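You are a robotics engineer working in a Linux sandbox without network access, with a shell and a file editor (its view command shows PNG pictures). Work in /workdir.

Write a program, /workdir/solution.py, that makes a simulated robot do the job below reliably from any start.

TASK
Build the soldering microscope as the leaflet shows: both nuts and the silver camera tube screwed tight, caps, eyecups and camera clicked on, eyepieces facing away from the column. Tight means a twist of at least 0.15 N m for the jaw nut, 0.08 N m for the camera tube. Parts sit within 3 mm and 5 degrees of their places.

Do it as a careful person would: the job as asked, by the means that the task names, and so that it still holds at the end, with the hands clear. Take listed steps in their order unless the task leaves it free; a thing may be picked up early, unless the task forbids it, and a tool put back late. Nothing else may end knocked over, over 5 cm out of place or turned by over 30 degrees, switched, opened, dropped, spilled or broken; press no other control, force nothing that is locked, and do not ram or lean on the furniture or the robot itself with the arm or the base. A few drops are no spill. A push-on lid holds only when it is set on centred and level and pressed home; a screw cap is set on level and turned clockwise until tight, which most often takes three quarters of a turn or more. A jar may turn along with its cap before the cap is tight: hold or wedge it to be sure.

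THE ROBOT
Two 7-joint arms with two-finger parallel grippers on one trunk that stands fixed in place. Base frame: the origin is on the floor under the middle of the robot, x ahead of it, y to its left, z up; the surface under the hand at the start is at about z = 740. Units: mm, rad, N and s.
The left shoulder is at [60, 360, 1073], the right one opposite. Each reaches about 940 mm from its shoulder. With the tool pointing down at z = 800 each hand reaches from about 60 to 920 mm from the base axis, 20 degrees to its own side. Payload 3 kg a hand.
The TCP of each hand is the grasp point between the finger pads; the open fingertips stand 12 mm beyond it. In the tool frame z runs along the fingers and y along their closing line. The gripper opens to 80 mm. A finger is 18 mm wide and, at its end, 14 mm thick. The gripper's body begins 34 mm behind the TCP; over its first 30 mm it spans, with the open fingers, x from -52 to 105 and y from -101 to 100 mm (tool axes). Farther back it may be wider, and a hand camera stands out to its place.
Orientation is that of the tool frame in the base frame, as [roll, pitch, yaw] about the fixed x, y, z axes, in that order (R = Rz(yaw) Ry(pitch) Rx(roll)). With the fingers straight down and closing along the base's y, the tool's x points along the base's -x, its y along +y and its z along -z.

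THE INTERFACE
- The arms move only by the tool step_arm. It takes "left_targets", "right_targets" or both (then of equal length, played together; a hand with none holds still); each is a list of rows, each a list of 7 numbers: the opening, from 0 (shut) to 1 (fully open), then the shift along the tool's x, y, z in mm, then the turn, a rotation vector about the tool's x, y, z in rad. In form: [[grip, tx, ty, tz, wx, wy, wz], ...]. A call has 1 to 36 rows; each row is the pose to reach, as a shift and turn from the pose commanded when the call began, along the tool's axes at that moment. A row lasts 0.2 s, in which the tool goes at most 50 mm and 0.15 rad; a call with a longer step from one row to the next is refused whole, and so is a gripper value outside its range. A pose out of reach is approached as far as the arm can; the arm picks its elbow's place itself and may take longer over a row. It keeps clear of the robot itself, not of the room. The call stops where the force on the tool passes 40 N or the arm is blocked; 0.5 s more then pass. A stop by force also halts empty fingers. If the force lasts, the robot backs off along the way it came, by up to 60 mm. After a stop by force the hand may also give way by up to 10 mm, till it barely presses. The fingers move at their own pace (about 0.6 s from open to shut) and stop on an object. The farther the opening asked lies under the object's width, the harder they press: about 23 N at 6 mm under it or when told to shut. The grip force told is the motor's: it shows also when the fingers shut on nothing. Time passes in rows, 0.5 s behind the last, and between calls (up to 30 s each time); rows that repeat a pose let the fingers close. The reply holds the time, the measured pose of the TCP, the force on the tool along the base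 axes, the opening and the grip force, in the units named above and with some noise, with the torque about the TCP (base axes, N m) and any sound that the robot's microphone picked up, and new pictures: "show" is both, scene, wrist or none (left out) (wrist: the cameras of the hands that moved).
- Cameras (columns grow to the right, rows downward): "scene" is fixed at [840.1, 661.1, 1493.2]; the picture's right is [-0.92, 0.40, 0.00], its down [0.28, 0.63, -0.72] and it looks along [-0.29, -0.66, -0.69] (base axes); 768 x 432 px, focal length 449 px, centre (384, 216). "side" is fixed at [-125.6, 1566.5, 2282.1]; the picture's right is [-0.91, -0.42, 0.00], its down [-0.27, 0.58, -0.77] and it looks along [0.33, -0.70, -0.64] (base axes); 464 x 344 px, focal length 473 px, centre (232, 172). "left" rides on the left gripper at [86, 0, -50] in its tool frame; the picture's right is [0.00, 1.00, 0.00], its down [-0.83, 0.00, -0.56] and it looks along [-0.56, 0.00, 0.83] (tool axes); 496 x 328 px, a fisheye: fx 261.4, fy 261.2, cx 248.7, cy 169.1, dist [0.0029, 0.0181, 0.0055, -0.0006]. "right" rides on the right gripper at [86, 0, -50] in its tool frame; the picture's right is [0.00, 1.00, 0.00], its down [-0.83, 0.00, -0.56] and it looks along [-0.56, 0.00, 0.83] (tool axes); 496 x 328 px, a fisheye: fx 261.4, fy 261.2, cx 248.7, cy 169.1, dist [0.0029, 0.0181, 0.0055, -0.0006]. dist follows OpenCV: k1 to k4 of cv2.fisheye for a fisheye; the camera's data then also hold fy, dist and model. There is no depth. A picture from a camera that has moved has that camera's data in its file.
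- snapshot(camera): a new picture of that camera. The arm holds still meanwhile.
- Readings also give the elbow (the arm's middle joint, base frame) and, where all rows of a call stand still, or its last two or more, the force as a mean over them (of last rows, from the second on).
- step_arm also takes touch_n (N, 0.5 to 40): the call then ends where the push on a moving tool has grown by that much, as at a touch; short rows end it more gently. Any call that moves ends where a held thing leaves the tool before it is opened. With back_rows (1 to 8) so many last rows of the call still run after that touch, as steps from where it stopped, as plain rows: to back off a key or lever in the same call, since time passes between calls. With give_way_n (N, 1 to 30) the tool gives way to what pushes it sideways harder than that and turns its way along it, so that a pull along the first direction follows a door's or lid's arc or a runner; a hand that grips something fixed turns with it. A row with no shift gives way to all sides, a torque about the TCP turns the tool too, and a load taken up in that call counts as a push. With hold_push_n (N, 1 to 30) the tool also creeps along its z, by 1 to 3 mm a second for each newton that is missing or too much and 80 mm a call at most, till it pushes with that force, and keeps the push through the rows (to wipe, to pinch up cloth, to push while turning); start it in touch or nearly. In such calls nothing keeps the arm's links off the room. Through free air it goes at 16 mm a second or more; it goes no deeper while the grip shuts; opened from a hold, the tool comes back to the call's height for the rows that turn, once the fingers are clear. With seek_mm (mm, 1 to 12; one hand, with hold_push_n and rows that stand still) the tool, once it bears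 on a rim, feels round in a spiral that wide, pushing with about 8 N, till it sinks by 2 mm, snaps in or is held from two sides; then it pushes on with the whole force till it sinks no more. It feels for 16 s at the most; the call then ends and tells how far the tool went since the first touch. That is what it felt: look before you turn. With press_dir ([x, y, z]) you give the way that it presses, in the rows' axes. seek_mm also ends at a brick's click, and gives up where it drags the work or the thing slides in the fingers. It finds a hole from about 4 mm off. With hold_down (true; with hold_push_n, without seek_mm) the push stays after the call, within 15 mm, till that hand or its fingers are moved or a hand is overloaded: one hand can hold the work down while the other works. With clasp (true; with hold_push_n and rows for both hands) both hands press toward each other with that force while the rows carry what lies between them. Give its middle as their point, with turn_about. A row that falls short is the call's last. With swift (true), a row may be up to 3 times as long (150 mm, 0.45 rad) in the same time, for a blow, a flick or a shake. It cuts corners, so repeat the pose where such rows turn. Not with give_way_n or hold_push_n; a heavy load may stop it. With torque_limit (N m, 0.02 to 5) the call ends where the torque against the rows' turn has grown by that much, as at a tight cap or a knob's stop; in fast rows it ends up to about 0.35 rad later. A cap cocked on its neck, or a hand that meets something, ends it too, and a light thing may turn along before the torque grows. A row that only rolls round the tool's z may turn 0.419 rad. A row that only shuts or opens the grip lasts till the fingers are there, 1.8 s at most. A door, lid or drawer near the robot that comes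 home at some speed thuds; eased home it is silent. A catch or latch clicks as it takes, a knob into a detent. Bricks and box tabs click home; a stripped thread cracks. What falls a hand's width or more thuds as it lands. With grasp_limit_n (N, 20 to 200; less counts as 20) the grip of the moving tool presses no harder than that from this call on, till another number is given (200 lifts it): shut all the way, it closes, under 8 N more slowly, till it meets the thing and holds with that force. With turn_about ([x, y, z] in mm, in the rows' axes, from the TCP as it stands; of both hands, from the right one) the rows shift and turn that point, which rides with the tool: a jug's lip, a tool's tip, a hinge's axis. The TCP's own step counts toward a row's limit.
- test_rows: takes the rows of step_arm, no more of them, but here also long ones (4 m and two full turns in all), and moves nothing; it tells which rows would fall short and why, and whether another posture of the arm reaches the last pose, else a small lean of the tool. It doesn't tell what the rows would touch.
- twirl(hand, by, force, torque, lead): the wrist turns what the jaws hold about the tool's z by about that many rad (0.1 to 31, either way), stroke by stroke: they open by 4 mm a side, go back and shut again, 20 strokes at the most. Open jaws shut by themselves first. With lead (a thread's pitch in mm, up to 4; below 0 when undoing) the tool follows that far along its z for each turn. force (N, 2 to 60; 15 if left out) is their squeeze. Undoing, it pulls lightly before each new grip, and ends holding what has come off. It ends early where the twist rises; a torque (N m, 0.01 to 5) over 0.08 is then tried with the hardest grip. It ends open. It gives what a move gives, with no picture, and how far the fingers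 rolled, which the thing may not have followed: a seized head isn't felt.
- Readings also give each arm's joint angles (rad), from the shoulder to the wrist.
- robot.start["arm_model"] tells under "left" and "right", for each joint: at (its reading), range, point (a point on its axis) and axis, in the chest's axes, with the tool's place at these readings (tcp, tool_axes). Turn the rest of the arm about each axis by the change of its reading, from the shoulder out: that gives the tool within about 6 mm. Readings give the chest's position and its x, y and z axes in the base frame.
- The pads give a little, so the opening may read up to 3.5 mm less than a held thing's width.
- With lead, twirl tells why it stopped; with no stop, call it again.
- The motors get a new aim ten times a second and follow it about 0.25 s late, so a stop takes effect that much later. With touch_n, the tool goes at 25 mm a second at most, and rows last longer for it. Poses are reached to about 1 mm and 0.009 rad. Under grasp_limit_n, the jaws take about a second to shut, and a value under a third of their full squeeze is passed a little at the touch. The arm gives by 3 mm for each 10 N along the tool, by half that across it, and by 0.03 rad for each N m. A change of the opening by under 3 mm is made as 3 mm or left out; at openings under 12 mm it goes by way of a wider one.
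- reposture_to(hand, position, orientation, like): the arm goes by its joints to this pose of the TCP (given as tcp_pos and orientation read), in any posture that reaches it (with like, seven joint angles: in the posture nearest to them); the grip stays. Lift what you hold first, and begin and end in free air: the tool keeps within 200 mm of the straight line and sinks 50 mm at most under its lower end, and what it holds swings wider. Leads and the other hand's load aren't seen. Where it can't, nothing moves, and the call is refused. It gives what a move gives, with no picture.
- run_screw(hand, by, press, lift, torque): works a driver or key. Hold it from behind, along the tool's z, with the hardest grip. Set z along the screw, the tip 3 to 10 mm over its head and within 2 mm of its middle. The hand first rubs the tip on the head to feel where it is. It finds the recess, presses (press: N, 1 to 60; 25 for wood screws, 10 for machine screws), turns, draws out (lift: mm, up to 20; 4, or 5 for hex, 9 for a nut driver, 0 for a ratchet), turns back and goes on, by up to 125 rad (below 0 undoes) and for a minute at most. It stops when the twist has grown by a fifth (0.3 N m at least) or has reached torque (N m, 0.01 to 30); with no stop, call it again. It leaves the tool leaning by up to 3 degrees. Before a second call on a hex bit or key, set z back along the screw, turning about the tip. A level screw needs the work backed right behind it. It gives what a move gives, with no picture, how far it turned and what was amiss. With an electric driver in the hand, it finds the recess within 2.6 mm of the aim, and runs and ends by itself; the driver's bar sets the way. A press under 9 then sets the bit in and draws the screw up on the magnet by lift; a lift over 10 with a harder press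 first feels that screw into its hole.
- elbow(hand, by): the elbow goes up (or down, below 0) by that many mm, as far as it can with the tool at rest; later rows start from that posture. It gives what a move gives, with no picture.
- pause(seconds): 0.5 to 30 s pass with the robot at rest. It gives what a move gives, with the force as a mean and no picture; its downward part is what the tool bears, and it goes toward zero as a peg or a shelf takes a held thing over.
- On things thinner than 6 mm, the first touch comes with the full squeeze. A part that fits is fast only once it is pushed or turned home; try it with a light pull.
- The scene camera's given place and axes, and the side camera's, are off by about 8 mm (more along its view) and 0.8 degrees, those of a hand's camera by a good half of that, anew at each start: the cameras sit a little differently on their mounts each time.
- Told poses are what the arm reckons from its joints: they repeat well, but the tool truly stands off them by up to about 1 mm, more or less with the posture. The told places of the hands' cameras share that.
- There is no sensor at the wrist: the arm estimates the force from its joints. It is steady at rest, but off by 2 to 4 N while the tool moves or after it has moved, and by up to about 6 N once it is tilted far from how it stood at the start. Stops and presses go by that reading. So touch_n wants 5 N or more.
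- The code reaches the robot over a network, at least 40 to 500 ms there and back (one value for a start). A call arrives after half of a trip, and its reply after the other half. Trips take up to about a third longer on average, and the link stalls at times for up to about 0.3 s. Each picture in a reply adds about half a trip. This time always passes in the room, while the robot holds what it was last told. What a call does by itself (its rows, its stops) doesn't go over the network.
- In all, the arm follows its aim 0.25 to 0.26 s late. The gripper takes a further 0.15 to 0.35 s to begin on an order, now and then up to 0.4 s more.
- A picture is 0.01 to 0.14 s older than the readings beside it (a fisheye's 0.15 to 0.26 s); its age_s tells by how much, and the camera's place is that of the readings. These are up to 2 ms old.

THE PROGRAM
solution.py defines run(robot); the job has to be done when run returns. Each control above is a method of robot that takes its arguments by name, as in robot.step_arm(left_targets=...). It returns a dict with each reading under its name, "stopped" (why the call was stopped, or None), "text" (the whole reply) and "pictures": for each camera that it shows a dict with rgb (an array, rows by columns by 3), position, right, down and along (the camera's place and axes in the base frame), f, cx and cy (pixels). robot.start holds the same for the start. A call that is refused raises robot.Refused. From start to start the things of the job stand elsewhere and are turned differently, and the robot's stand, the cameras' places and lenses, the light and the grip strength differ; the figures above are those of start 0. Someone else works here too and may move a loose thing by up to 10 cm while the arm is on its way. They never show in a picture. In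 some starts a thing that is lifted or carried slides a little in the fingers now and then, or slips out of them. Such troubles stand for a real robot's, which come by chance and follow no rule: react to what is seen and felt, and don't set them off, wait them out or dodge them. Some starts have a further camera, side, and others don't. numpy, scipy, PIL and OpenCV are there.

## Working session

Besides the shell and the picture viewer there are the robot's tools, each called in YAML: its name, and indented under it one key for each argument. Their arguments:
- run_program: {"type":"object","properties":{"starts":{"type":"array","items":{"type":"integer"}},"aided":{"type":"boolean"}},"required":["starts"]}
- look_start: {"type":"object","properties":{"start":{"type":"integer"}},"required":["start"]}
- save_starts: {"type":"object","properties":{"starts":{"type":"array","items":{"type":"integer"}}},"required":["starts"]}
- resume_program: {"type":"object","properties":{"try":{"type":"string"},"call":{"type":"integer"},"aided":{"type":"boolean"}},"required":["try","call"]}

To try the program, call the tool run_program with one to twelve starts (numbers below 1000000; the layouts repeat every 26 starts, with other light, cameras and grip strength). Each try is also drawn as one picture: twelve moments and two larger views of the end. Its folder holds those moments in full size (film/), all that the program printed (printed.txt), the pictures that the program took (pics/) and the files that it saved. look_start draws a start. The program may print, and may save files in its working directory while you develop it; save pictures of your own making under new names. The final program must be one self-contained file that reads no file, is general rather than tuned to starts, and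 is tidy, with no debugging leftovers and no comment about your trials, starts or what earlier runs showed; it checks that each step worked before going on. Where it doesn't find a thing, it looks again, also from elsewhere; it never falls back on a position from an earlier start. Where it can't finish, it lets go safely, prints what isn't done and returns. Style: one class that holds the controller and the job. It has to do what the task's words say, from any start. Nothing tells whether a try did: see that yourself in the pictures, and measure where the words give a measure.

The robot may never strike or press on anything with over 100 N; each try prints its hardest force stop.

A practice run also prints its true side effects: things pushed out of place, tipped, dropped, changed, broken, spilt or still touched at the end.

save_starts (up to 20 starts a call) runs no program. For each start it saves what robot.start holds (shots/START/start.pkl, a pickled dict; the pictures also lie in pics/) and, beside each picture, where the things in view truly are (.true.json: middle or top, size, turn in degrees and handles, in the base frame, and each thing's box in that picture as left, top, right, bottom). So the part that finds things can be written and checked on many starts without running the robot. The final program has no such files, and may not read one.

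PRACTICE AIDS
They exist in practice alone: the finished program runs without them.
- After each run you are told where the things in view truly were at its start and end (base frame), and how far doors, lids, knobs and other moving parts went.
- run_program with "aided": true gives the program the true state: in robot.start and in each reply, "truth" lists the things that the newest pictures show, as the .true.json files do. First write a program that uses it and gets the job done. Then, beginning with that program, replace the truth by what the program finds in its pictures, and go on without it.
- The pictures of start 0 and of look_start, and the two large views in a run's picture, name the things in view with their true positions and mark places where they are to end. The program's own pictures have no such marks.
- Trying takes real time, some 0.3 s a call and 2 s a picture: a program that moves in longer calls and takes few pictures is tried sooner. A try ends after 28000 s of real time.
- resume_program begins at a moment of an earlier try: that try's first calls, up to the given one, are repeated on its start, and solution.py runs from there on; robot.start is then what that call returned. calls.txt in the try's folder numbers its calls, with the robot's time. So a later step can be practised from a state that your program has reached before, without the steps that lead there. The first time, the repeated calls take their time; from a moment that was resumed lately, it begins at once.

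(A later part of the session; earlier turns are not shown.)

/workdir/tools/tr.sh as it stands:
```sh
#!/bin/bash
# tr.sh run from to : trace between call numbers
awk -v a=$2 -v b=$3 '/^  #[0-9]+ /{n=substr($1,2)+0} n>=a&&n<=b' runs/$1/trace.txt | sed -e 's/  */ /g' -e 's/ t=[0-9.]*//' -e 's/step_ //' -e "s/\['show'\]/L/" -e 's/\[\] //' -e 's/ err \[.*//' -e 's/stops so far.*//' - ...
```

run_program:
  starts: [154,180,137,138,139,140,141,142,143,145,146,147]

```text
start 154: the program ran to its end; ended at 2539 s after 1059 calls; force stops 0; side effects: none; picture: runs/041_start154/film.png
truly, at the start (base frame, mm): microscope base middle [716.0, 47.0, 775.0], turned 87.0 degrees; board holder middle [625.0, 240.0, 758.0], turned -71.0 degrees; phone circuit board middle [495.0, 186.0, 754.0], turned -110.0 degrees; holder jaw middle [480.0, 272.0, 745.0], turned -75.0 degrees; holder jaw middle [497.0, 408.0, 745.0], turned 17.0 degrees; square column middle [748.0, 221.0, 845.0], turned -91.0 degrees; height sleeve middle [835.0, 179.0, 775.0], turned 48.0 degrees; focus arm middle [864.0, 379.0, 769.0], turned 148.0 degrees; ring light middle [820.0, -252.0, 758.0], turned 96.0 degrees; objective lens middle [593.0, -224.0, 754.0], turned -128.0 degrees; microscope head middle [709.0, -116.0, 806.0], turned -86.0 degrees; eyepiece middle [577.0, -125.0, 763.0], turned -61.0 degrees; eyepiece middle [496.0, 88.0, 763.0], turned 47.0 degrees; jaw nut middle [607.0, -73.0, 747.0], turned -150.0 degrees; jaw nut middle [515.0, -152.0, 747.0], turned 97.0 degrees; column cap middle [528.0, -3.0, 748.0], turned -73.0 degrees
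truly, at the end (base frame, mm): microscope base middle [716.0, 47.0, 775.0], turned 88.0 degrees; board holder middle [741.0, 46.0, 778.0], turned 87.0 degrees; phone circuit board middle [741.0, 46.0, 780.0], turned -93.0 degrees; holder jaw middle [743.0, 89.0, 785.0], turned 87.0 degrees; holder jaw middle [739.0, 3.0, 785.0], turned -92.0 degrees; square column middle [632.0, 51.0, 860.0], turned -92.0 degrees; height sleeve middle [632.0, 51.0, 845.0], turned 6.0 degrees; focus arm middle [695.0, 48.0, 908.0], turned 88.0 degrees; ring light middle [741.0, 46.0, 886.0], turned 79.0 degrees; objective lens middle [742.0, 47.0, 901.0], turned -145.0 degrees; microscope head middle [754.0, 46.0, 956.0], turned 87.0 degrees; eyepiece middle [577.0, -125.0, 763.0], turned -61.0 degrees; eyepiece middle [496.0, 88.0, 763.0], turned 47.0 degrees; jaw nut middle [739.0, -1.0, 797.0], turned -147.0 degrees; jaw nut middle [743.0, 93.0, 797.0], turned 65.0 degrees; column cap middle [633.0, 50.0, 956.0], turned -2.0 degrees
Stopped, as a tube is not found. Not done: tube, camera, first eyepiece, second eyepiece, first cup, second cup.
#49 SEARCH ['jaw'] [500. 409.]; #295 SCREWED first nut 3 -2.5; #460 SCREWED second nut 3 -2.5; #471 TROUBLE the column is not in the fingers; #473 SEARCH ['column'] [748. 222.]; #516 ASIDE sleeve [556. 290.]; #702 TROUBLE the tube is not in the fingers; #704 SEARCH ['tube'] [507. -66.]; #715 SEARCH ['tube'] [558. -48.]; #792 SEARCH ['tube'] [558. -47.]; #834 SEARCH ['tube'] [ 909. -397.]; #872 SEARCH ['tube'] [558. -47.]; #914 SEARCH ['tube'] [ 793. -173.]; #1024 SEARCH ['tube'] [963. 540.]
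calls 1059 clock 2538.8 cpu 468

start 180: the program ran to its end; ended at 2502 s after 1042 calls; force stops 0; side effects: none; picture: runs/041_start180/film.png
truly, at the start (base frame, mm): microscope base middle [716.0, 47.0, 775.0], turned 87.0 degrees; board holder middle [625.0, 240.0, 758.0], turned -71.0 degrees; phone circuit board middle [495.0, 186.0, 754.0], turned -110.0 degrees; holder jaw middle [480.0, 272.0, 745.0], turned -75.0 degrees; holder jaw middle [497.0, 408.0, 745.0], turned 17.0 degrees; square column middle [748.0, 221.0, 845.0], turned -91.0 degrees; height sleeve middle [835.0, 179.0, 775.0], turned 48.0 degrees; focus arm middle [864.0, 379.0, 769.0], turned 148.0 degrees; ring light middle [820.0, -252.0, 758.0], turned 96.0 degrees; objective lens middle [593.0, -224.0, 754.0], turned -128.0 degrees; microscope head middle [709.0, -116.0, 806.0], turned -86.0 degrees; eyepiece middle [577.0, -125.0, 763.0], turned -61.0 degrees; eyepiece middle [496.0, 88.0, 763.0], turned 47.0 degrees; jaw nut middle [607.0, -73.0, 747.0], turned -150.0 degrees; jaw nut middle [515.0, -152.0, 747.0], turned 97.0 degrees; column cap middle [528.0, -3.0, 748.0], turned -73.0 degrees
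truly, at the end (base frame, mm): microscope base middle [716.0, 47.0, 775.0], turned 88.0 degrees; board holder middle [741.0, 46.0, 778.0], turned 87.0 degrees; phone circuit board middle [741.0, 47.0, 780.0], turned -93.0 degrees; holder jaw middle [743.0, 90.0, 785.0], turned 87.0 degrees; holder jaw middle [739.0, 4.0, 785.0], turned -93.0 degrees; square column middle [632.0, 51.0, 860.0], turned -92.0 degrees; height sleeve middle [631.0, 51.0, 845.0], turned -105.0 degrees; focus arm middle [695.0, 49.0, 908.0], turned 88.0 degrees; ring light middle [742.0, 46.0, 886.0], turned 78.0 degrees; objective lens middle [743.0, 46.0, 901.0], turned -151.0 degrees; microscope head middle [756.0, 46.0, 956.0], turned 89.0 degrees; eyepiece middle [796.0, 15.0, 1012.0], turned -167.0 degrees; eyepiece middle [797.0, 77.0, 1012.0], turned -66.0 degrees; jaw nut middle [739.0, -1.0, 797.0], turned -156.0 degrees; jaw nut middle [743.0, 93.0, 797.0], turned 65.0 degrees; column cap middle [633.0, 51.0, 956.0], turned -3.0 degrees
#49 SEARCH ['jaw'] [500. 409.]; #296 SCREWED first nut 3 -2.5; #457 SCREWED second nut 3 -2.1; #495 ASIDE sleeve [556. 290.]; #760 SCREWED tube 3 -0.9
calls 1042 clock 2501.8 cpu 410

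start 137: the program ran to its end; ended at 1973 s after 895 calls; force stops 0; side effects: none; picture: runs/041_start137/film.png
truly, at the start (base frame, mm): microscope base middle [663.0, 62.0, 775.0], turned -93.0 degrees; board holder middle [638.0, 356.0, 758.0], turned 130.0 degrees; phone circuit board middle [595.0, 210.0, 754.0], turned -108.0 degrees; holder jaw middle [532.0, 361.0, 745.0], turned 80.0 degrees; holder jaw middle [634.0, 495.0, 745.0], turned -125.0 degrees; square column middle [754.0, 214.0, 845.0], turned -86.0 degrees; height sleeve middle [565.0, -96.0, 775.0], turned 1.0 degrees; focus arm middle [766.0, 405.0, 769.0], turned 175.0 degrees; ring light middle [780.0, -332.0, 758.0], turned -76.0 degrees; objective lens middle [685.0, -286.0, 754.0], turned 75.0 degrees; microscope head middle [785.0, -110.0, 806.0], turned -108.0 degrees; eyepiece middle [652.0, -130.0, 763.0], turned -99.0 degrees; eyepiece middle [533.0, -185.0, 763.0], turned -179.0 degrees; jaw nut middle [482.0, 283.0, 747.0], turned 35.0 degrees; jaw nut middle [685.0, 214.0, 747.0], turned -167.0 degrees; column cap middle [464.0, 340.0, 748.0], turned -111.0 degrees
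truly, at the end (base frame, mm): microscope base middle [663.0, 62.0, 775.0], turned -93.0 degrees; board holder middle [638.0, 63.0, 778.0], turned 87.0 degrees; phone circuit board middle [639.0, 64.0, 780.0], turned 87.0 degrees; holder jaw middle [640.0, 106.0, 785.0], turned 87.0 degrees; holder jaw middle [636.0, 21.0, 785.0], turned -93.0 degrees; square column middle [747.0, 58.0, 860.0], turned -93.0 degrees; height sleeve middle [748.0, 59.0, 845.0], turned 43.0 degrees; focus arm middle [684.0, 62.0, 908.0], turned -93.0 degrees; ring light middle [638.0, 64.0, 886.0], turned -47.0 degrees; objective lens middle [639.0, 65.0, 901.0], turned 103.0 degrees; microscope head middle [627.0, 66.0, 956.0], turned -92.0 degrees; eyepiece middle [585.0, 36.0, 1012.0], turned -15.0 degrees; eyepiece middle [587.0, 98.0, 1012.0], turned -104.0 degrees; jaw nut middle [636.0, 16.0, 797.0], turned -58.0 degrees; jaw nut middle [641.0, 110.0, 797.0], turned -132.0 degrees; column cap middle [746.0, 59.0, 956.0], turned -92.0 degrees
#50 SEARCH ['jaw'] [632. 492.]; #297 SCREWED first nut 3 -2.5; #426 SCREWED second nut 3 -2.5; #718 SCREWED tube 3 -0.9
calls 895 clock 1973.1 cpu 279

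start 138: the program ran to its end; ended at 2054 s after 1072 calls; force stops 0; side effects: none; picture: runs/041_start138/film.png
truly, at the start (base frame, mm): microscope base middle [607.0, 55.0, 775.0], turned -96.0 degrees; board holder middle [554.0, 506.0, 758.0], turned -172.0 degrees; phone circuit board middle [437.0, 228.0, 754.0], turned -86.0 degrees; holder jaw middle [601.0, 261.0, 745.0], turned 167.0 degrees; holder jaw middle [453.0, 349.0, 745.0], turned 136.0 degrees; square column middle [687.0, 209.0, 845.0], turned -82.0 degrees; height sleeve middle [790.0, 190.0, 775.0], turned 131.0 degrees; focus arm middle [750.0, 327.0, 769.0], turned 79.0 degrees; ring light middle [562.0, -178.0, 758.0], turned -157.0 degrees; objective lens middle [597.0, -328.0, 754.0], turned -154.0 degrees; microscope head middle [666.0, -108.0, 806.0], turned -89.0 degrees; eyepiece middle [747.0, -220.0, 763.0], turned 174.0 degrees; eyepiece middle [807.0, 129.0, 763.0], turned 175.0 degrees; jaw nut middle [566.0, 365.0, 747.0], turned 50.0 degrees; jaw nut middle [497.0, -75.0, 747.0], turned -130.0 degrees; column cap middle [410.0, 117.0, 748.0], turned 161.0 degrees
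truly, at the end (base frame, mm): microscope base middle [607.0, 55.0, 775.0], turned -96.0 degrees; board holder middle [582.0, 57.0, 778.0], turned 84.0 degrees; phone circuit board middle [582.0, 58.0, 780.0], turned -96.0 degrees; holder jaw middle [586.0, 100.0, 785.0], turned 84.0 degrees; holder jaw middle [577.0, 15.0, 785.0], turned -96.0 degrees; square column middle [691.0, 47.0, 860.0], turned -96.0 degrees; height sleeve middle [691.0, 47.0, 845.0], turned 126.0 degrees; focus arm middle [628.0, 54.0, 908.0], turned -96.0 degrees; ring light middle [582.0, 59.0, 886.0], turned 109.0 degrees; objective lens middle [582.0, 59.0, 901.0], turned -113.0 degrees; microscope head middle [571.0, 60.0, 956.0], turned -95.0 degrees; eyepiece middle [527.0, 33.0, 1012.0], turned -115.0 degrees; eyepiece middle [533.0, 95.0, 1012.0], turned 92.0 degrees; jaw nut middle [577.0, 10.0, 797.0], turned -63.0 degrees; jaw nut middle [587.0, 104.0, 797.0], turned 9.0 degrees; column cap middle [690.0, 47.0, 956.0], turned 83.0 degrees
#53 SEARCH ['jaw', 'tube'] [450. 351.]; #61 SEARCH ['jaw', 'tube'] [596. 262.]; #71 SEARCH ['tube'] [553. -81.]; #493 SCREWED first nut 3 -2.4; #597 SCREWED second nut 3 -0.1; #802 ASIDE tube [ 578. -163.]; #899 SCREWED tube 3 -0.5
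calls 1072 clock 2053.8 cpu 322

start 139: the program ran to its end; ended at 1969 s after 1004 calls; force stops 0; side effects: none; picture: runs/041_start139/film.png
truly, at the start (base frame, mm): microscope base middle [649.0, 65.0, 775.0], turned -90.0 degrees; board holder middle [670.0, 348.0, 758.0], turned 85.0 degrees; phone circuit board middle [590.0, 211.0, 754.0], turned -109.0 degrees; holder jaw middle [506.0, 266.0, 745.0], turned -49.0 degrees; holder jaw middle [472.0, 119.0, 745.0], turned 2.0 degrees; square column middle [867.0, 146.0, 845.0], turned -61.0 degrees; height sleeve middle [737.0, 219.0, 775.0], turned -114.0 degrees; focus arm middle [840.0, 341.0, 769.0], turned 94.0 degrees; ring light middle [548.0, -196.0, 758.0], turned 83.0 degrees; objective lens middle [752.0, -365.0, 754.0], turned -44.0 degrees; microscope head middle [744.0, -125.0, 806.0], turned -90.0 degrees; eyepiece middle [747.0, -217.0, 763.0], turned 179.0 degrees; eyepiece middle [473.0, -137.0, 763.0], turned 55.0 degrees; jaw nut middle [636.0, -145.0, 747.0], turned -101.0 degrees; jaw nut middle [850.0, 16.0, 747.0], turned -178.0 degrees; column cap middle [587.0, 344.0, 748.0], turned -174.0 degrees
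truly, at the end (base frame, mm): microscope base middle [649.0, 65.0, 775.0], turned -90.0 degrees; board holder middle [624.0, 64.0, 778.0], turned 89.0 degrees; phone circuit board middle [623.0, 65.0, 780.0], turned 89.0 degrees; holder jaw middle [624.0, 107.0, 785.0], turned 89.0 degrees; holder jaw middle [623.0, 21.0, 785.0], turned -91.0 degrees; square column middle [733.0, 64.0, 860.0], turned -90.0 degrees; height sleeve middle [734.0, 65.0, 845.0], turned 139.0 degrees; focus arm middle [670.0, 65.0, 908.0], turned -90.0 degrees; ring light middle [623.0, 66.0, 886.0], turned 84.0 degrees; objective lens middle [624.0, 67.0, 901.0], turned -5.0 degrees; microscope head middle [612.0, 67.0, 956.0], turned -92.0 degrees; eyepiece middle [572.0, 99.0, 1012.0], turned -130.0 degrees; eyepiece middle [570.0, 38.0, 1012.0], turned 120.0 degrees; jaw nut middle [623.0, 17.0, 797.0], turned -99.0 degrees; jaw nut middle [624.0, 111.0, 797.0], turned 6.0 degrees; column cap middle [732.0, 65.0, 956.0], turned 0.0 degrees
 (left ha; #541 TROUBLE the left arm was stopped: stopped (left hand): the held thing left the tool; the commanded pose is now the measured one; #542 SEARCH ['cap'] [626. 309.]; #550 SEARCH ['cap'] [605. 430.]; #568 heard: thud | stopped (left ha; #568 TROUBLE the left arm was stopped: stopped (left hand): the held thing left the tool; the commanded pose is now the measured one; #569 SEARCH ['cap'] [698. 301.]; #585 ASIDE cap [566. 335.]; #595 SEARCH ['cap'] [564. 333.]; #809 SCREWED tube 3 -1.3
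calls 1004 clock 1969.0 cpu 349

start 140: the program ran to its end; ended at 1863 s after 901 calls; force stops 0; side effects: none; picture: runs/041_start140/film.png
truly, at the start (base frame, mm): microscope base middle [697.0, -65.0, 775.0], turned -94.0 degrees; board holder middle [627.0, 145.0, 758.0], turned -77.0 degrees; phone circuit board middle [498.0, 117.0, 754.0], turned -92.0 degrees; holder jaw middle [520.0, 192.0, 745.0], turned -115.0 degrees; holder jaw middle [546.0, 332.0, 745.0], turned 69.0 degrees; square column middle [779.0, 111.0, 845.0], turned -108.0 degrees; height sleeve middle [852.0, 288.0, 775.0], turned 130.0 degrees; focus arm middle [730.0, 260.0, 769.0], turned -179.0 degrees; ring light middle [832.0, -348.0, 758.0], turned -170.0 degrees; objective lens middle [486.0, -355.0, 754.0], turned -99.0 degrees; microscope head middle [689.0, -276.0, 806.0], turned -106.0 degrees; eyepiece middle [527.0, -84.0, 763.0], turned -30.0 degrees; eyepiece middle [703.0, -383.0, 763.0], turned 160.0 degrees; jaw nut middle [462.0, -45.0, 747.0], turned -97.0 degrees; jaw nut middle [519.0, 48.0, 747.0], turned 33.0 degrees; column cap middle [853.0, 196.0, 748.0], turned -126.0 degrees
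truly, at the end (base frame, mm): microscope base middle [697.0, -65.0, 775.0], turned -94.0 degrees; board holder middle [672.0, -64.0, 778.0], turned 86.0 degrees; phone circuit board middle [672.0, -63.0, 780.0], turned -94.0 degrees; holder jaw middle [675.0, -21.0, 785.0], turned 86.0 degrees; holder jaw middle [669.0, -107.0, 785.0], turned -95.0 degrees; square column middle [781.0, -70.0, 860.0], turned -94.0 degrees; height sleeve middle [782.0, -70.0, 845.0], turned 156.0 degrees; focus arm middle [718.0, -65.0, 908.0], turned -94.0 degrees; ring light middle [672.0, -62.0, 886.0], turned -160.0 degrees; objective lens middle [672.0, -61.0, 901.0], turned -73.0 degrees; microscope head middle [661.0, -60.0, 956.0], turned -93.0 degrees; eyepiece middle [622.0, -27.0, 1012.0], turned 142.0 degrees; eyepiece middle [618.0, -89.0, 1012.0], turned -138.0 degrees; jaw nut middle [675.0, -17.0, 797.0], turned -111.0 degrees; jaw nut middle [669.0, -110.0, 797.0], turned -86.0 degrees; column cap middle [780.0, -69.0, 956.0], turned 176.0 degrees
#48 SEARCH ['jaw'] [547. 336.]; #288 SCREWED first nut 3 -2.5; #415 SCREWED second nut 3 -2.5; #708 SCREWED tube 3 -0.5; #737 TROUBLE the camera is not where it was; #737 SEARCH ['camera'] [ 540. -470.]; #745 SEARCH ['camera'] [ 602. -453.]
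calls 901 clock 1863.2 cpu 348

start 141: the program ran to its end; ended at 1428 s after 696 calls; force stops 0; side effects: none; picture: runs/041_start141/film.png
truly, at the start (base frame, mm): microscope base middle [713.0, 60.0, 775.0], turned -90.0 degrees; board holder middle [627.0, 457.0, 758.0], turned -93.0 degrees; phone circuit board middle [591.0, 234.0, 754.0], turned -58.0 degrees; holder jaw middle [617.0, 335.0, 745.0], turned -170.0 degrees; holder jaw middle [558.0, 373.0, 745.0], turned 171.0 degrees; square column middle [911.0, 105.0, 845.0], turned -100.0 degrees; height sleeve middle [704.0, 197.0, 775.0], turned 37.0 degrees; focus arm middle [877.0, 400.0, 769.0], turned 173.0 degrees; ring light middle [857.0, -149.0, 758.0], turned -114.0 degrees; objective lens middle [676.0, -355.0, 754.0], turned -112.0 degrees; microscope head middle [701.0, -150.0, 806.0], turned -97.0 degrees; eyepiece middle [834.0, -233.0, 763.0], turned 104.0 degrees; eyepiece middle [516.0, -287.0, 763.0], turned 52.0 degrees; jaw nut middle [533.0, 153.0, 747.0], turned 106.0 degrees; jaw nut middle [644.0, -62.0, 747.0], turned 62.0 degrees; column cap middle [812.0, 192.0, 748.0], turned -172.0 degrees
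truly, at the end (base frame, mm): microscope base middle [712.0, 61.0, 775.0], turned -90.0 degrees; board holder middle [687.0, 60.0, 778.0], turned -90.0 degrees; phone circuit board middle [688.0, 61.0, 780.0], turned -90.0 degrees; holder jaw middle [687.0, 18.0, 785.0], turned -90.0 degrees; holder jaw middle [687.0, 103.0, 785.0], turned 90.0 degrees; square column middle [814.0, 115.0, 779.0], turned -99.0 degrees; height sleeve middle [704.0, 197.0, 775.0], turned 37.0 degrees; focus arm middle [877.0, 400.0, 769.0], turned 173.0 degrees; ring light middle [857.0, -149.0, 758.0], turned -114.0 degrees; objective lens middle [676.0, -355.0, 754.0], turned -112.0 degrees; microscope head middle [701.0, -150.0, 806.0], turned -97.0 degrees; eyepiece middle [834.0, -233.0, 763.0], turned 104.0 degrees; eyepiece middle [516.0, -287.0, 763.0], turned 52.0 degrees; jaw nut middle [687.0, 13.0, 797.0], turned -174.0 degrees; jaw nut middle [687.0, 107.0, 797.0], turned 78.0 degrees; column cap middle [812.0, 192.0, 748.0], turned -172.0 degrees
Stopped, as no hand can get at the column. Not done: column, sleeve, arm, cap, ring, lens, head, tube, camera, first eyepiece, second eyepiece, first cup, second cup.
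 [910. 103.]; #585 slid column [ -2  -1 -13]; #585 not in: column; #598 slid column [ 5 -3 -3]; #601 not in: column; #607 slid column [-5  3  4]; #625 not in: column; #649 not in: column; #651 TROUBLE it does not go on; #651 ASIDE column [910.  99.]; #677 TROUBLE the column is not in the fingers; #681 SEARCH ['column'] [913.  90.]; #686 SEARCH ['column'] [816. 117.]; #695 TROUBLE no hand can get at the column; #695 TROUBLE no hand can get at the column; #695 TROUBLE no hand can get at the column
calls 696 clock 1427.7 cpu 249

start 142: the program ran to its end; ended at 1930 s after 918 calls; force stops 0; side effects: none; picture: runs/041_start142/film.png
truly, at the start (base frame, mm): microscope base middle [693.0, 17.0, 775.0], turned -87.0 degrees; board holder middle [638.0, 260.0, 758.0], turned 116.0 degrees; phone circuit board middle [509.0, 173.0, 754.0], turned -95.0 degrees; holder jaw middle [516.0, 269.0, 745.0], turned 13.0 degrees; holder jaw middle [468.0, 449.0, 745.0], turned -104.0 degrees; square column middle [819.0, 186.0, 845.0], turned -81.0 degrees; height sleeve middle [544.0, 458.0, 775.0], turned 84.0 degrees; focus arm middle [761.0, 407.0, 769.0], turned -176.0 degrees; ring light middle [700.0, -377.0, 758.0], turned -90.0 degrees; objective lens middle [560.0, -285.0, 754.0], turned 79.0 degrees; microscope head middle [793.0, -143.0, 806.0], turned -86.0 degrees; eyepiece middle [475.0, -199.0, 763.0], turned 61.0 degrees; eyepiece middle [535.0, -365.0, 763.0], turned 96.0 degrees; jaw nut middle [454.0, 350.0, 747.0], turned -11.0 degrees; jaw nut middle [486.0, -52.0, 747.0], turned 135.0 degrees; column cap middle [524.0, 78.0, 748.0], turned -95.0 degrees
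truly, at the end (base frame, mm): microscope base middle [693.0, 18.0, 775.0], turned -87.0 degrees; board holder middle [668.0, 17.0, 778.0], turned 93.0 degrees; phone circuit board middle [668.0, 17.0, 780.0], turned -87.0 degrees; holder jaw middle [670.0, -26.0, 785.0], turned -86.0 degrees; holder jaw middle [666.0, 60.0, 785.0], turned 93.0 degrees; square column middle [777.0, 22.0, 860.0], turned -87.0 degrees; height sleeve middle [777.0, 23.0, 845.0], turned 116.0 degrees; focus arm middle [714.0, 20.0, 908.0], turned -87.0 degrees; ring light middle [668.0, 18.0, 886.0], turned -57.0 degrees; objective lens middle [668.0, 19.0, 901.0], turned 92.0 degrees; microscope head middle [657.0, 19.0, 956.0], turned -89.0 degrees; eyepiece middle [615.0, 49.0, 1012.0], turned 148.0 degrees; eyepiece middle [617.0, -13.0, 1012.0], turned 86.0 degrees; jaw nut middle [666.0, 64.0, 797.0], turned -4.0 degrees; jaw nut middle [670.0, -30.0, 797.0], turned 100.0 degrees; column cap middle [775.0, 23.0, 956.0], turned -88.0 degrees
#49 SEARCH ['jaw'] [466. 446.]; #57 SEARCH ['jaw'] [611. 562.]; #66 SEARCH ['jaw'] [519. 270.]; #313 SCREWED first nut 3 -2.5; #448 SCREWED second nut 3 -3.3; #740 SCREWED tube 3 -1.3; #865 slid cup [5 0 1]
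calls 918 clock 1930.2 cpu 279

start 143: the program ran to its end; ended at 2081 s after 967 calls; force stops 0; side effects: none; picture: runs/041_start143/film.png
truly, at the start (base frame, mm): microscope base middle [641.0, -34.0, 775.0], turned -84.0 degrees; board holder middle [684.0, 326.0, 758.0], turned 145.0 degrees; phone circuit board middle [511.0, 115.0, 754.0], turned -78.0 degrees; holder jaw middle [611.0, 140.0, 745.0], turned -145.0 degrees; holder jaw middle [518.0, 327.0, 745.0], turned -106.0 degrees; square column middle [851.0, 61.0, 845.0], turned -111.0 degrees; height sleeve middle [579.0, -176.0, 775.0], turned 51.0 degrees; focus arm middle [847.0, 271.0, 769.0], turned 177.0 degrees; ring light middle [713.0, -437.0, 758.0], turned -72.0 degrees; objective lens middle [519.0, -315.0, 754.0], turned -62.0 degrees; microscope head middle [749.0, -267.0, 806.0], turned -68.0 degrees; eyepiece middle [875.0, -60.0, 763.0], turned -69.0 degrees; eyepiece middle [588.0, -326.0, 763.0], turned -171.0 degrees; jaw nut middle [513.0, -202.0, 747.0], turned -119.0 degrees; jaw nut middle [680.0, -173.0, 747.0], turned -110.0 degrees; column cap middle [496.0, 205.0, 748.0], turned -141.0 degrees
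truly, at the end (base frame, mm): microscope base middle [641.0, -34.0, 775.0], turned -84.0 degrees; board holder middle [616.0, -37.0, 778.0], turned 95.0 degrees; phone circuit board middle [616.0, -37.0, 780.0], turned -85.0 degrees; holder jaw middle [612.0, 6.0, 785.0], turned 95.0 degrees; holder jaw middle [620.0, -80.0, 785.0], turned -85.0 degrees; square column middle [725.0, -25.0, 860.0], turned -84.0 degrees; height sleeve middle [725.0, -24.0, 845.0], turned 56.0 degrees; focus arm middle [662.0, -31.0, 908.0], turned -84.0 degrees; ring light middle [616.0, -36.0, 886.0], turned -67.0 degrees; objective lens middle [616.0, -35.0, 901.0], turned -31.0 degrees; microscope head middle [604.0, -36.0, 956.0], turned -83.0 degrees; eyepiece middle [560.0, -10.0, 1012.0], turned -53.0 degrees; eyepiece middle [567.0, -72.0, 1012.0], turned -102.0 degrees; jaw nut middle [621.0, -83.0, 797.0], turned -88.0 degrees; jaw nut middle [612.0, 10.0, 797.0], turned -96.0 degrees; column cap middle [723.0, -25.0, 956.0], turned -174.0 degrees
; #324 SCREWED first nut 3 -2.5; #447 SCREWED second nut 3 -2.1; #488 TROUBLE the sleeve is not where it was; #488 SEARCH ['sleeve'] [ 579. -176.]; #498 SEARCH ['sleeve'] [ 575. -245.]; #630 heard: thud | stopped (right h; #630 TROUBLE the right arm was stopped: stopped (right hand): the held thing left the tool; the commanded pose is now the measured one; #631 SEARCH ['lens'] [ 519. -315.]; #647 TROUBLE the lens is not in the fingers; #649 SEARCH ['lens'] [ 533. -307.]; #797 SCREWED tube 3 -0.9
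calls 967 clock 2081.3 cpu 339

start 145: the program ran to its end; ended at 1862 s after 921 calls; force stops 0; side effects: none; picture: runs/041_start145/film.png
truly, at the start (base frame, mm): microscope base middle [626.0, 69.0, 775.0], turned -93.0 degrees; board holder middle [665.0, 357.0, 758.0], turned -87.0 degrees; phone circuit board middle [447.0, 239.0, 754.0], turned -88.0 degrees; holder jaw middle [470.0, 337.0, 745.0], turned 70.0 degrees; holder jaw middle [413.0, 398.0, 745.0], turned -113.0 degrees; square column middle [725.0, 220.0, 845.0], turned -85.0 degrees; height sleeve middle [756.0, 300.0, 775.0], turned -114.0 degrees; focus arm middle [841.0, 105.0, 769.0], turned -174.0 degrees; ring light middle [790.0, -304.0, 758.0], turned 142.0 degrees; objective lens middle [537.0, -266.0, 754.0], turned 119.0 degrees; microscope head middle [716.0, -162.0, 806.0], turned -91.0 degrees; eyepiece middle [556.0, 260.0, 763.0], turned -104.0 degrees; eyepiece middle [492.0, -163.0, 763.0], turned 166.0 degrees; jaw nut middle [471.0, 41.0, 747.0], turned 2.0 degrees; jaw nut middle [560.0, -131.0, 747.0], turned 41.0 degrees; column cap middle [561.0, 388.0, 748.0], turned -139.0 degrees
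truly, at the end (base frame, mm): microscope base middle [626.0, 69.0, 775.0], turned -93.0 degrees; board holder middle [601.0, 70.0, 778.0], turned -93.0 degrees; phone circuit board middle [601.0, 70.0, 780.0], turned 87.0 degrees; holder jaw middle [599.0, 27.0, 785.0], turned -93.0 degrees; holder jaw middle [603.0, 112.0, 785.0], turned 87.0 degrees; square column middle [710.0, 66.0, 860.0], turned -93.0 degrees; height sleeve middle [710.0, 66.0, 845.0], turned -162.0 degrees; focus arm middle [647.0, 69.0, 908.0], turned -93.0 degrees; ring light middle [600.0, 72.0, 886.0], turned -174.0 degrees; objective lens middle [601.0, 72.0, 901.0], turned 131.0 degrees; microscope head middle [589.0, 73.0, 956.0], turned -94.0 degrees; eyepiece middle [551.0, 107.0, 1012.0], turned 158.0 degrees; eyepiece middle [546.0, 46.0, 1012.0], turned -83.0 degrees; jaw nut middle [603.0, 117.0, 797.0], turned 3.0 degrees; jaw nut middle [598.0, 23.0, 797.0], turned -116.0 degrees; column cap middle [709.0, 66.0, 956.0], turned 178.0 degrees
#50 SEARCH ['jaw'] [471. 341.]; #145 TROUBLE the left arm was stopped: stopped (left hand): the held thing left the tool; the commanded pose is now the measured one; #146 SEARCH ['jaw'] [462. 356.]; #304 SCREWED first nut 3 -2.5; #435 SCREWED second nut 3 -2.9; #537 TROUBLE the cap is not in the fingers; #541 SEARCH ['cap'] [562. 388.]; #746 SCREWED tube 3 -0.9
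calls 921 clock 1861.8 cpu 292

start 146: the program ran to its end; ended at 1851 s after 886 calls; force stops 2, the hardest at 40 N; side effects: none; picture: runs/041_start146/film.png
truly, at the start (base frame, mm): microscope base middle [594.0, -46.0, 775.0], turned -84.0 degrees; board holder middle [589.0, 255.0, 758.0], turned -103.0 degrees; phone circuit board middle [495.0, 140.0, 754.0], turned -95.0 degrees; holder jaw middle [564.0, 387.0, 745.0], turned -123.0 degrees; holder jaw middle [414.0, 188.0, 745.0], turned 86.0 degrees; square column middle [739.0, 132.0, 845.0], turned -101.0 degrees; height sleeve middle [849.0, 38.0, 775.0], turned 119.0 degrees; focus arm middle [730.0, 304.0, 769.0], turned 40.0 degrees; ring light middle [777.0, -376.0, 758.0], turned 117.0 degrees; objective lens middle [484.0, -459.0, 754.0], turned 89.0 degrees; microscope head middle [726.0, -213.0, 806.0], turned -86.0 degrees; eyepiece middle [639.0, -259.0, 763.0], turned -98.0 degrees; eyepiece middle [764.0, -109.0, 763.0], turned -132.0 degrees; jaw nut middle [561.0, 113.0, 747.0], turned -58.0 degrees; jaw nut middle [460.0, -182.0, 747.0], turned 89.0 degrees; column cap middle [427.0, -84.0, 748.0], turned 83.0 degrees
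truly, at the end (base frame, mm): microscope base middle [594.0, -46.0, 775.0], turned -84.0 degrees; board holder middle [568.0, -48.0, 778.0], turned -84.0 degrees; phone circuit board middle [569.0, -47.0, 780.0], turned -84.0 degrees; holder jaw middle [564.0, -4.0, 785.0], turned 96.0 degrees; holder jaw middle [573.0, -90.0, 785.0], turned -84.0 degrees; square column middle [677.0, -37.0, 860.0], turned -84.0 degrees; height sleeve middle [677.0, -37.0, 845.0], turned -161.0 degrees; focus arm middle [615.0, -42.0, 908.0], turned -84.0 degrees; ring light middle [569.0, -46.0, 886.0], turned 153.0 degrees; objective lens middle [569.0, -45.0, 901.0], turned 152.0 degrees; microscope head middle [557.0, -46.0, 956.0], turned -84.0 degrees; eyepiece middle [520.0, -80.0, 1012.0], turned -53.0 degrees; eyepiece middle [514.0, -19.0, 1012.0], turned -9.0 degrees; jaw nut middle [564.0, -1.0, 797.0], turned 61.0 degrees; jaw nut middle [573.0, -94.0, 797.0], turned 39.0 degrees; column cap middle [676.0, -36.0, 956.0], turned 95.0 degrees
.]; #304 SCREWED first nut 3 -3.3; #403 SCREWED second nut 3 0.3; #700 SCREWED tube 3 -1.7; #816 TROUBLE the right hand stopped short: stopped in row 1 (right hand): the force on the tool passed its limit at 40 N (the readings are from after the stop); the commanded pose is now the measured one; #824 TROUBLE the right hand stopped short: stopped in row 1 (right hand): the force on the tool passed its limit at 40 N (the readings are from after the stop); the commanded pose is now the measured one
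calls 886 clock 1850.5 cpu 329

start 147: the program ran to its end; ended at 1797 s after 900 calls; force stops 0; side effects: none; picture: runs/041_start147/film.png
truly, at the start (base frame, mm): microscope base middle [499.0, 35.0, 775.0], turned -90.0 degrees; board holder middle [357.0, 349.0, 758.0], turned 21.0 degrees; phone circuit board middle [292.0, 168.0, 754.0], turned -91.0 degrees; holder jaw middle [325.0, 80.0, 745.0], turned -123.0 degrees; holder jaw middle [775.0, 244.0, 745.0], turned -150.0 degrees; square column middle [564.0, 234.0, 845.0], turned -79.0 degrees; height sleeve middle [751.0, 178.0, 775.0], turned 117.0 degrees; focus arm middle [525.0, 397.0, 769.0], turned -177.0 degrees; ring light middle [483.0, -359.0, 758.0], turned -126.0 degrees; objective lens middle [245.0, -205.0, 754.0], turned -43.0 degrees; microscope head middle [565.0, -147.0, 806.0], turned -76.0 degrees; eyepiece middle [520.0, -267.0, 763.0], turned 123.0 degrees; eyepiece middle [278.0, -78.0, 763.0], turned 44.0 degrees; jaw nut middle [263.0, 16.0, 747.0], turned 177.0 degrees; jaw nut middle [427.0, 214.0, 747.0], turned -19.0 degrees; column cap middle [373.0, -99.0, 748.0], turned -125.0 degrees
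truly, at the end (base frame, mm): microscope base middle [499.0, 35.0, 775.0], turned -90.0 degrees; board holder middle [474.0, 35.0, 778.0], turned -90.0 degrees; phone circuit board middle [474.0, 35.0, 780.0], turned -90.0 degrees; holder jaw middle [474.0, -8.0, 785.0], turned -90.0 degrees; holder jaw middle [474.0, 78.0, 785.0], turned 89.0 degrees; square column middle [583.0, 36.0, 860.0], turned -90.0 degrees; height sleeve middle [584.0, 36.0, 845.0], turned 72.0 degrees; focus arm middle [520.0, 36.0, 908.0], turned -90.0 degrees; ring light middle [474.0, 36.0, 886.0], turned -96.0 degrees; objective lens middle [474.0, 37.0, 901.0], turned -6.0 degrees; microscope head middle [462.0, 37.0, 956.0], turned -88.0 degrees; eyepiece middle [423.0, 4.0, 1012.0], turned -142.0 degrees; eyepiece middle [420.0, 66.0, 1012.0], turned -19.0 degrees; jaw nut middle [474.0, -12.0, 797.0], turned 38.0 degrees; jaw nut middle [474.0, 82.0, 797.0], turned -30.0 degrees; column cap middle [582.0, 36.0, 956.0], turned 90.0 degrees
#51 SEARCH ['jaw'] [772. 242.]; #113 TROUBLE the jaw is not where it was; #115 SEARCH ['jaw'] [323.  76.]; #125 SEARCH ['jaw'] [338.  -7.]; #324 SCREWED first nut 3 -2.9; #442 SCREWED second nut 3 -1.3; #726 SCREWED tube 3 -0.5
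calls 900 clock 1797.2 cpu 345
```

```bash
cd /workdir; tools/tr.sh 041_start154 690 730 190; grep -n "cand tube" runs/041_start154/trace.txt | cut -c1-200; wc -l mc/a.txt
```

```text
 #690 r p=[ 736.4 45. 1050.5] F=[ 0.1 -1.1 0.9] Tz=-0.07 w=63.8 g=0.0 
 [218] locate_work arm+ring+lens sup 0.30 seen 312 move [-0.46 0.37 -0.02 -0.04 -0.45 -0.15]
 [219] check_seat head sup 0.36 seen 997 move [-0.51 -0.67 -0.74 0.17 0.76 -0.17]
* off head [-0.51 -0.67 -0.74 0.17 0.76 -0.17]
== before tube call 690 clock 1577.3 cpu 240
* pick tube [527.58 -60.8 753.58] left -60 [-3.5 0. 21. ] 0.0 1.0 1.2
 #691 repos r p=[ 602.8 -231.4 1266.8] F=[ 0.6 -3.3 -0.7] Tz=0.06 w=63.8 g=0.0 
 #692 repos r p=[ 329.8 -370.4 1299.8] F=[ 0.5 -2.1 0.8] Tz=0.1 w=63.8 g=0.1 
 #693 repos l p=[ 556.7 259.4 1157.7] F=[-0.6 0.6 -0.6] Tz=-0.1 w=37.4 g=0.0 
 #694 repos l p=[507.1 -68.3 899.5] F=[-1.2 0.4 0.3] Tz=0.02 w=37.4 g=0.1 
 #695 repos l p=[507.5 -67.7 827.2] F=[-0.4 -0.2 0.6] Tz=0.07 w=37.4 g=0.0 
 #696 l L p=[507.8 -67.3 826.9] F=[-0.6 0. 0.6] Tz=0.08 w=37.4 g=0.0 
 [220] pick tube sup 0.49 seen 45 move [-0.25 0.95 -0.19 0. -0. -0.55]
 #697 l L p=[507.6 -66.3 781.4] F=[-2.8 -0.7 0.4] Tz=0.06 w=37.4 g=0.1 
 [221] pick tube sup 0.59 seen 68 move [-0.02 0.12 0.16 0. -0. 0.33]
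 [222] pick tube sup 0.56 seen 113 move [ 0.01 -0. -0.01 0. -0. -0.04]
 #698 l ['touch_n'] p=[507.4 -66.2 757.5] F=[-1.5 -0.8 1.9] Tz=0.12 w=37.4 g=0.0 
 #699 l p=[507.4 -66.2 757.4] F=[-1.6 -0.7 1.5] Tz=0.11 w=25.9 g=39.8 
 #700 l p=[507.4 -66.6 772.4] F=[-1.1 -2. -3.1] Tz=0.01 w=25.9 g=40.2 
 #701 l p=[507.3 -66.4 827. ] F=[-1.3 -1.1 -1.2] Tz=0.07 w=12.4 g=0.1 stopped in row 2 (left hand): the held thing left the tool; 
 #702 pause r ['seconds'] p=[ 330. -370. 1299.9] F=[ 0.2 -1.1 1. ] Tz=0.08 w=63.8 g=0.0 
* TROUBLE the tube is not in the fingers
 #703 pause r ['seconds'] p=[ 330. -370. 1299.9] F=[ 0.1 -1.1 1.1] Tz=0.08 w=63.8 g=0.0 
 #704 l p=[507.2 -66.5 826.9] F=[-1.4 -1.2 -1. ] Tz=0.08 w=36.4 g=0.0 
* SEARCH ['tube'] [507. -66.]
 #705 repos l p=[507.3 -66.7 900.7] F=[-1.3 -0.8 -2.6] Tz=-0.03 w=36.4 g=0.1 
 #706 repos l p=[ 555.2 259.9 1161.7] F=[-1. -2. 0.] Tz=0.03 w=36.4 g=0.1 
 #707 repos l p=[ 330.1 409. 1299.5] F=[ 0.2 -0.9 -1.3] Tz=0.04 w=36.4 g=0.0 
 #708 repos r p=[491.3 -59.5 863.7] F=[-0.3 -1.1 0. ] Tz=-0.02 w=63.8 g=0.1 
 #709 r L p=[491.3 -59.5 863.7] F=[ 0.1 -0.9 -0.1] Tz=-0.03 w=63.8 g=0.0 
 #710 repos r p=[525.7 -55.8 891.7] F=[-1.5 -3.4 0.1] Tz=-0.08 w=63.8 g=0.0 
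 #711 r L p=[525.6 -55.7 891.6] F=[-1.3 -3.3 0. ] Tz=-0.08 w=63.8 g=0.2 
 #712 repos r p=[472.7 -90.3 857.6] F=[ 0.4 -2.3 1. ] Tz=-0.22 w=63.8 g=0.1 
 #713 r L p=[472.8 -90.1 857.5] F=[ 0.4 -2.1 0.9] Tz=-0.22 w=63.8 g=0.0 
 #714 repos r p=[510.5 -83.1 863.5] F=[-2.1 -3.3 -1.1] Tz=-0.1 w=63.8 g=0.2 
 #715 r L p=[510.5 -83.5 863.2] F=[-2.3 -3.2 -0.6] Tz=-0.09 w=63.8 g=0.0 
 cand tube 558,-48,-0:0.56/184 610,46,20:0.02/54 562,-87,0:0.01/165 596,-19,20:0.00/186 518,-68,1d(0,0,-1):0.00/306
* SEARCH ['tube'] [558. -48.]
 #716 repos r p=[505. -17.8 942.3] F=[ 0.3 -1. 0.8] Tz=-0.1 w=63.8 g=0.1 
 #717 r L p=[505. -17.8 942.2] F=[ 0.1 -1. 0.5] Tz=-0.1 w=63.8 g=0.0 
 #718 repos r p=[565.5 -45. 980.6] F=[-1.5 -2.9 1. ] Tz=-0.1 w=63.8 g=0.2 
 #719 r L p=[565.4 -44.9 980.4] F=[-1.7 -3. 1.1] Tz=-0.1 w=63.8 g=0.0 
 #720 repos r p=[523.5 -71.4 857.6] F=[ 0.9 0.5 -0.4] Tz=-0.02 w=63.8 g=0.0 
 #721 r L p=[523.6 -71.3 857.6] F=[ 0.8 0.7 -0.2] Tz=-0.03 w=63.8 g=0.0 
 #722 repos r p=[560.8 -65.2 863. ] F=[-0.3 -1.4 1.5] Tz=-0.03 w=63.8 g=0.0 
 #723 r L p=[560.7 -64.7 863.5] F=[ 0.2 -1. 1.5] Tz=-0.02 w=63.8 g=0.1 
 cand tube 497,68,-0d(0,0,-1):0.07/189 558,-48,0:0.06/144 570,-83,-0:0.02/146 686,101,20d(0,0,-1):0.01/45 709,101,20d(0,0,-1):0.01/45
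 #724 repos r p=[ 329.7 -369.8 1300. ] F=[-0.6 -1.8 0.5] Tz=0.03 w=63.8 g=0.2 
 #725 repos l p=[ 401.3 340.6 1045.6] F=[1.6 0.3 0.1] Tz=0.03 w=36.4 g=0.0 
 #726 l L p=[ 401.3 340.5 1045.6] F=[ 1.7 0.3 -0.2] Tz=0.04 w=36.4 g=0.1 
 #727 repos l p=[ 406.1 55.1 1046.2] F=[ 0.1 1.5 -1.8] Tz=0.11 w=36.4 g=0.1 
 #728 l L p=[ 404.9 54.2 1046. ] F=[ 1.2 1.4 -1.7] Tz=0.13 w=36.4 g=0.0 
 #729 repos l p=[ 526.9 53.7 1036.3] F=[ 0.2 -0.6 -0.4] Tz=-0.01 w=36.4 g=0.2 
 #730 l L p=[ 526.5 53.5 1036.3] F=[-0.1 -0.4 -0.4] Tz=-0.01 w=36.4 g=0.1 
66:  cand tube 512,-66,0:0.51/157 836,372,0:0.28/34 478,269,-0:0.27/108 501,402,-0:0.24/90 865,-329,-0:0.17/47
1080:  cand tube 558,-48,-0:0.56/184 610,46,20:0.02/54 562,-87,0:0.01/165 596,-19,20:0.00/186 518,-68,1d(0,0,-1):0.00/306
1090:  cand tube 497,68,-0d(0,0,-1):0.07/189 558,-48,0:0.06/144 570,-83,-0:0.02/146 686,101,20d(0,0,-1):0.01/45 709,101,20d(0,0,-1):0.01/45
1126:  cand tube 915,-390,19d(0,0,-1):0.10/210 557,-48,0:0.09/101 595,-314,20:0.04/127 980,-1,0d(0,0,-1):0.04/75 865,-332,-0:0.04/37
1161:  cand tube 558,-47,-0:0.20/105 915,-377,19d(0,0,-1):0.14/204 599,-308,20:0.07/112 864,-329,0:0.04/42 936,-416,0d(0,0,-1):0.04/6
1171:  cand tube 558,-48,0:0.08/140 496,68,-1d(0,0,-1):0.05/193 693,90,35d(0,0,-1):0.02/59 708,102,20d(0,0,-1):0.01/46 690,-60,-0:0.01/119
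1206:  cand tube 909,-397,20d(0,0,-1):0.17/168 803,-185,20:0.12/107 558,-47,-0:0.11/95 866,-332,-0:0.05/45 565,-84,0:0.03/105
1213:  cand tube 862,-321,-0:0.04/21 899,-340,20:0.01/61 889,-283,26d(0,0,-1):0.01/48 890,-369,-1d(0,0,-1):0.01/102 963,-416,-0:0.01/7
1247:  cand tube 558,-47,0:0.24/106 592,-309,20:0.15/118 808,-183,20:0.08/112 508,59,-0:0.04/61 865,-328,-0:0.04/48
1257:  cand tube 497,69,-2d(0,0,-1):0.09/183 558,-48,-0:0.06/142 570,-83,0:0.02/147 687,101,20d(0,0,-1):0.01/49 708,102,20d(0,0,-1):0.01/49
1292:  cand tube 793,-173,20:0.18/119 859,-336,6d(0,0,-1):0.17/48 558,-48,-0:0.09/104 700,71,21d(0,0,-1):0.01/236 466,88,-0:0.01/74
1300:  cand tube 801,-201,20d(0,0,-1):0.03/331 690,-31,20:0.02/39 716,-47,-0d(0,0,-1):0.01/73 727,-41,20:0.01/51 770,-156,-0:0.01/147
1337:  cand tube 558,-47,0:0.16/110 907,-395,21d(0,0,-1):0.12/137 596,-311,18d(0,0,-1):0.06/280 864,-329,-0:0.07/45 508,59,-0:0.02/63
1372:  cand tube 558,-48,-0:0.13/100 852,-328,13d(0,0,-1):0.10/56 603,-301,17d(0,0,-1):0.03/289 680,39,20:0.01/68 885,-132,-2d(0,0,-1):0.00/178
1407:  cand tube 963,540,10d(0,0,-1):0.27/118 557,-47,-0:0.14/104 910,-398,18d(0,0,-1):0.12/169 865,-331,-0:0.11/39 792,-185,21d(0,0,-1):0.03/294
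1443:  cand tube 558,-48,-0:0.16/98 859,-336,11d(0,0,-1):0.19/46 778,534,-1d(0,0,-1):0.13/129 599,-312,20:0.03/124 932,-417,-0d(0,0,-1):0.01/8
44 mc/a.txt
```

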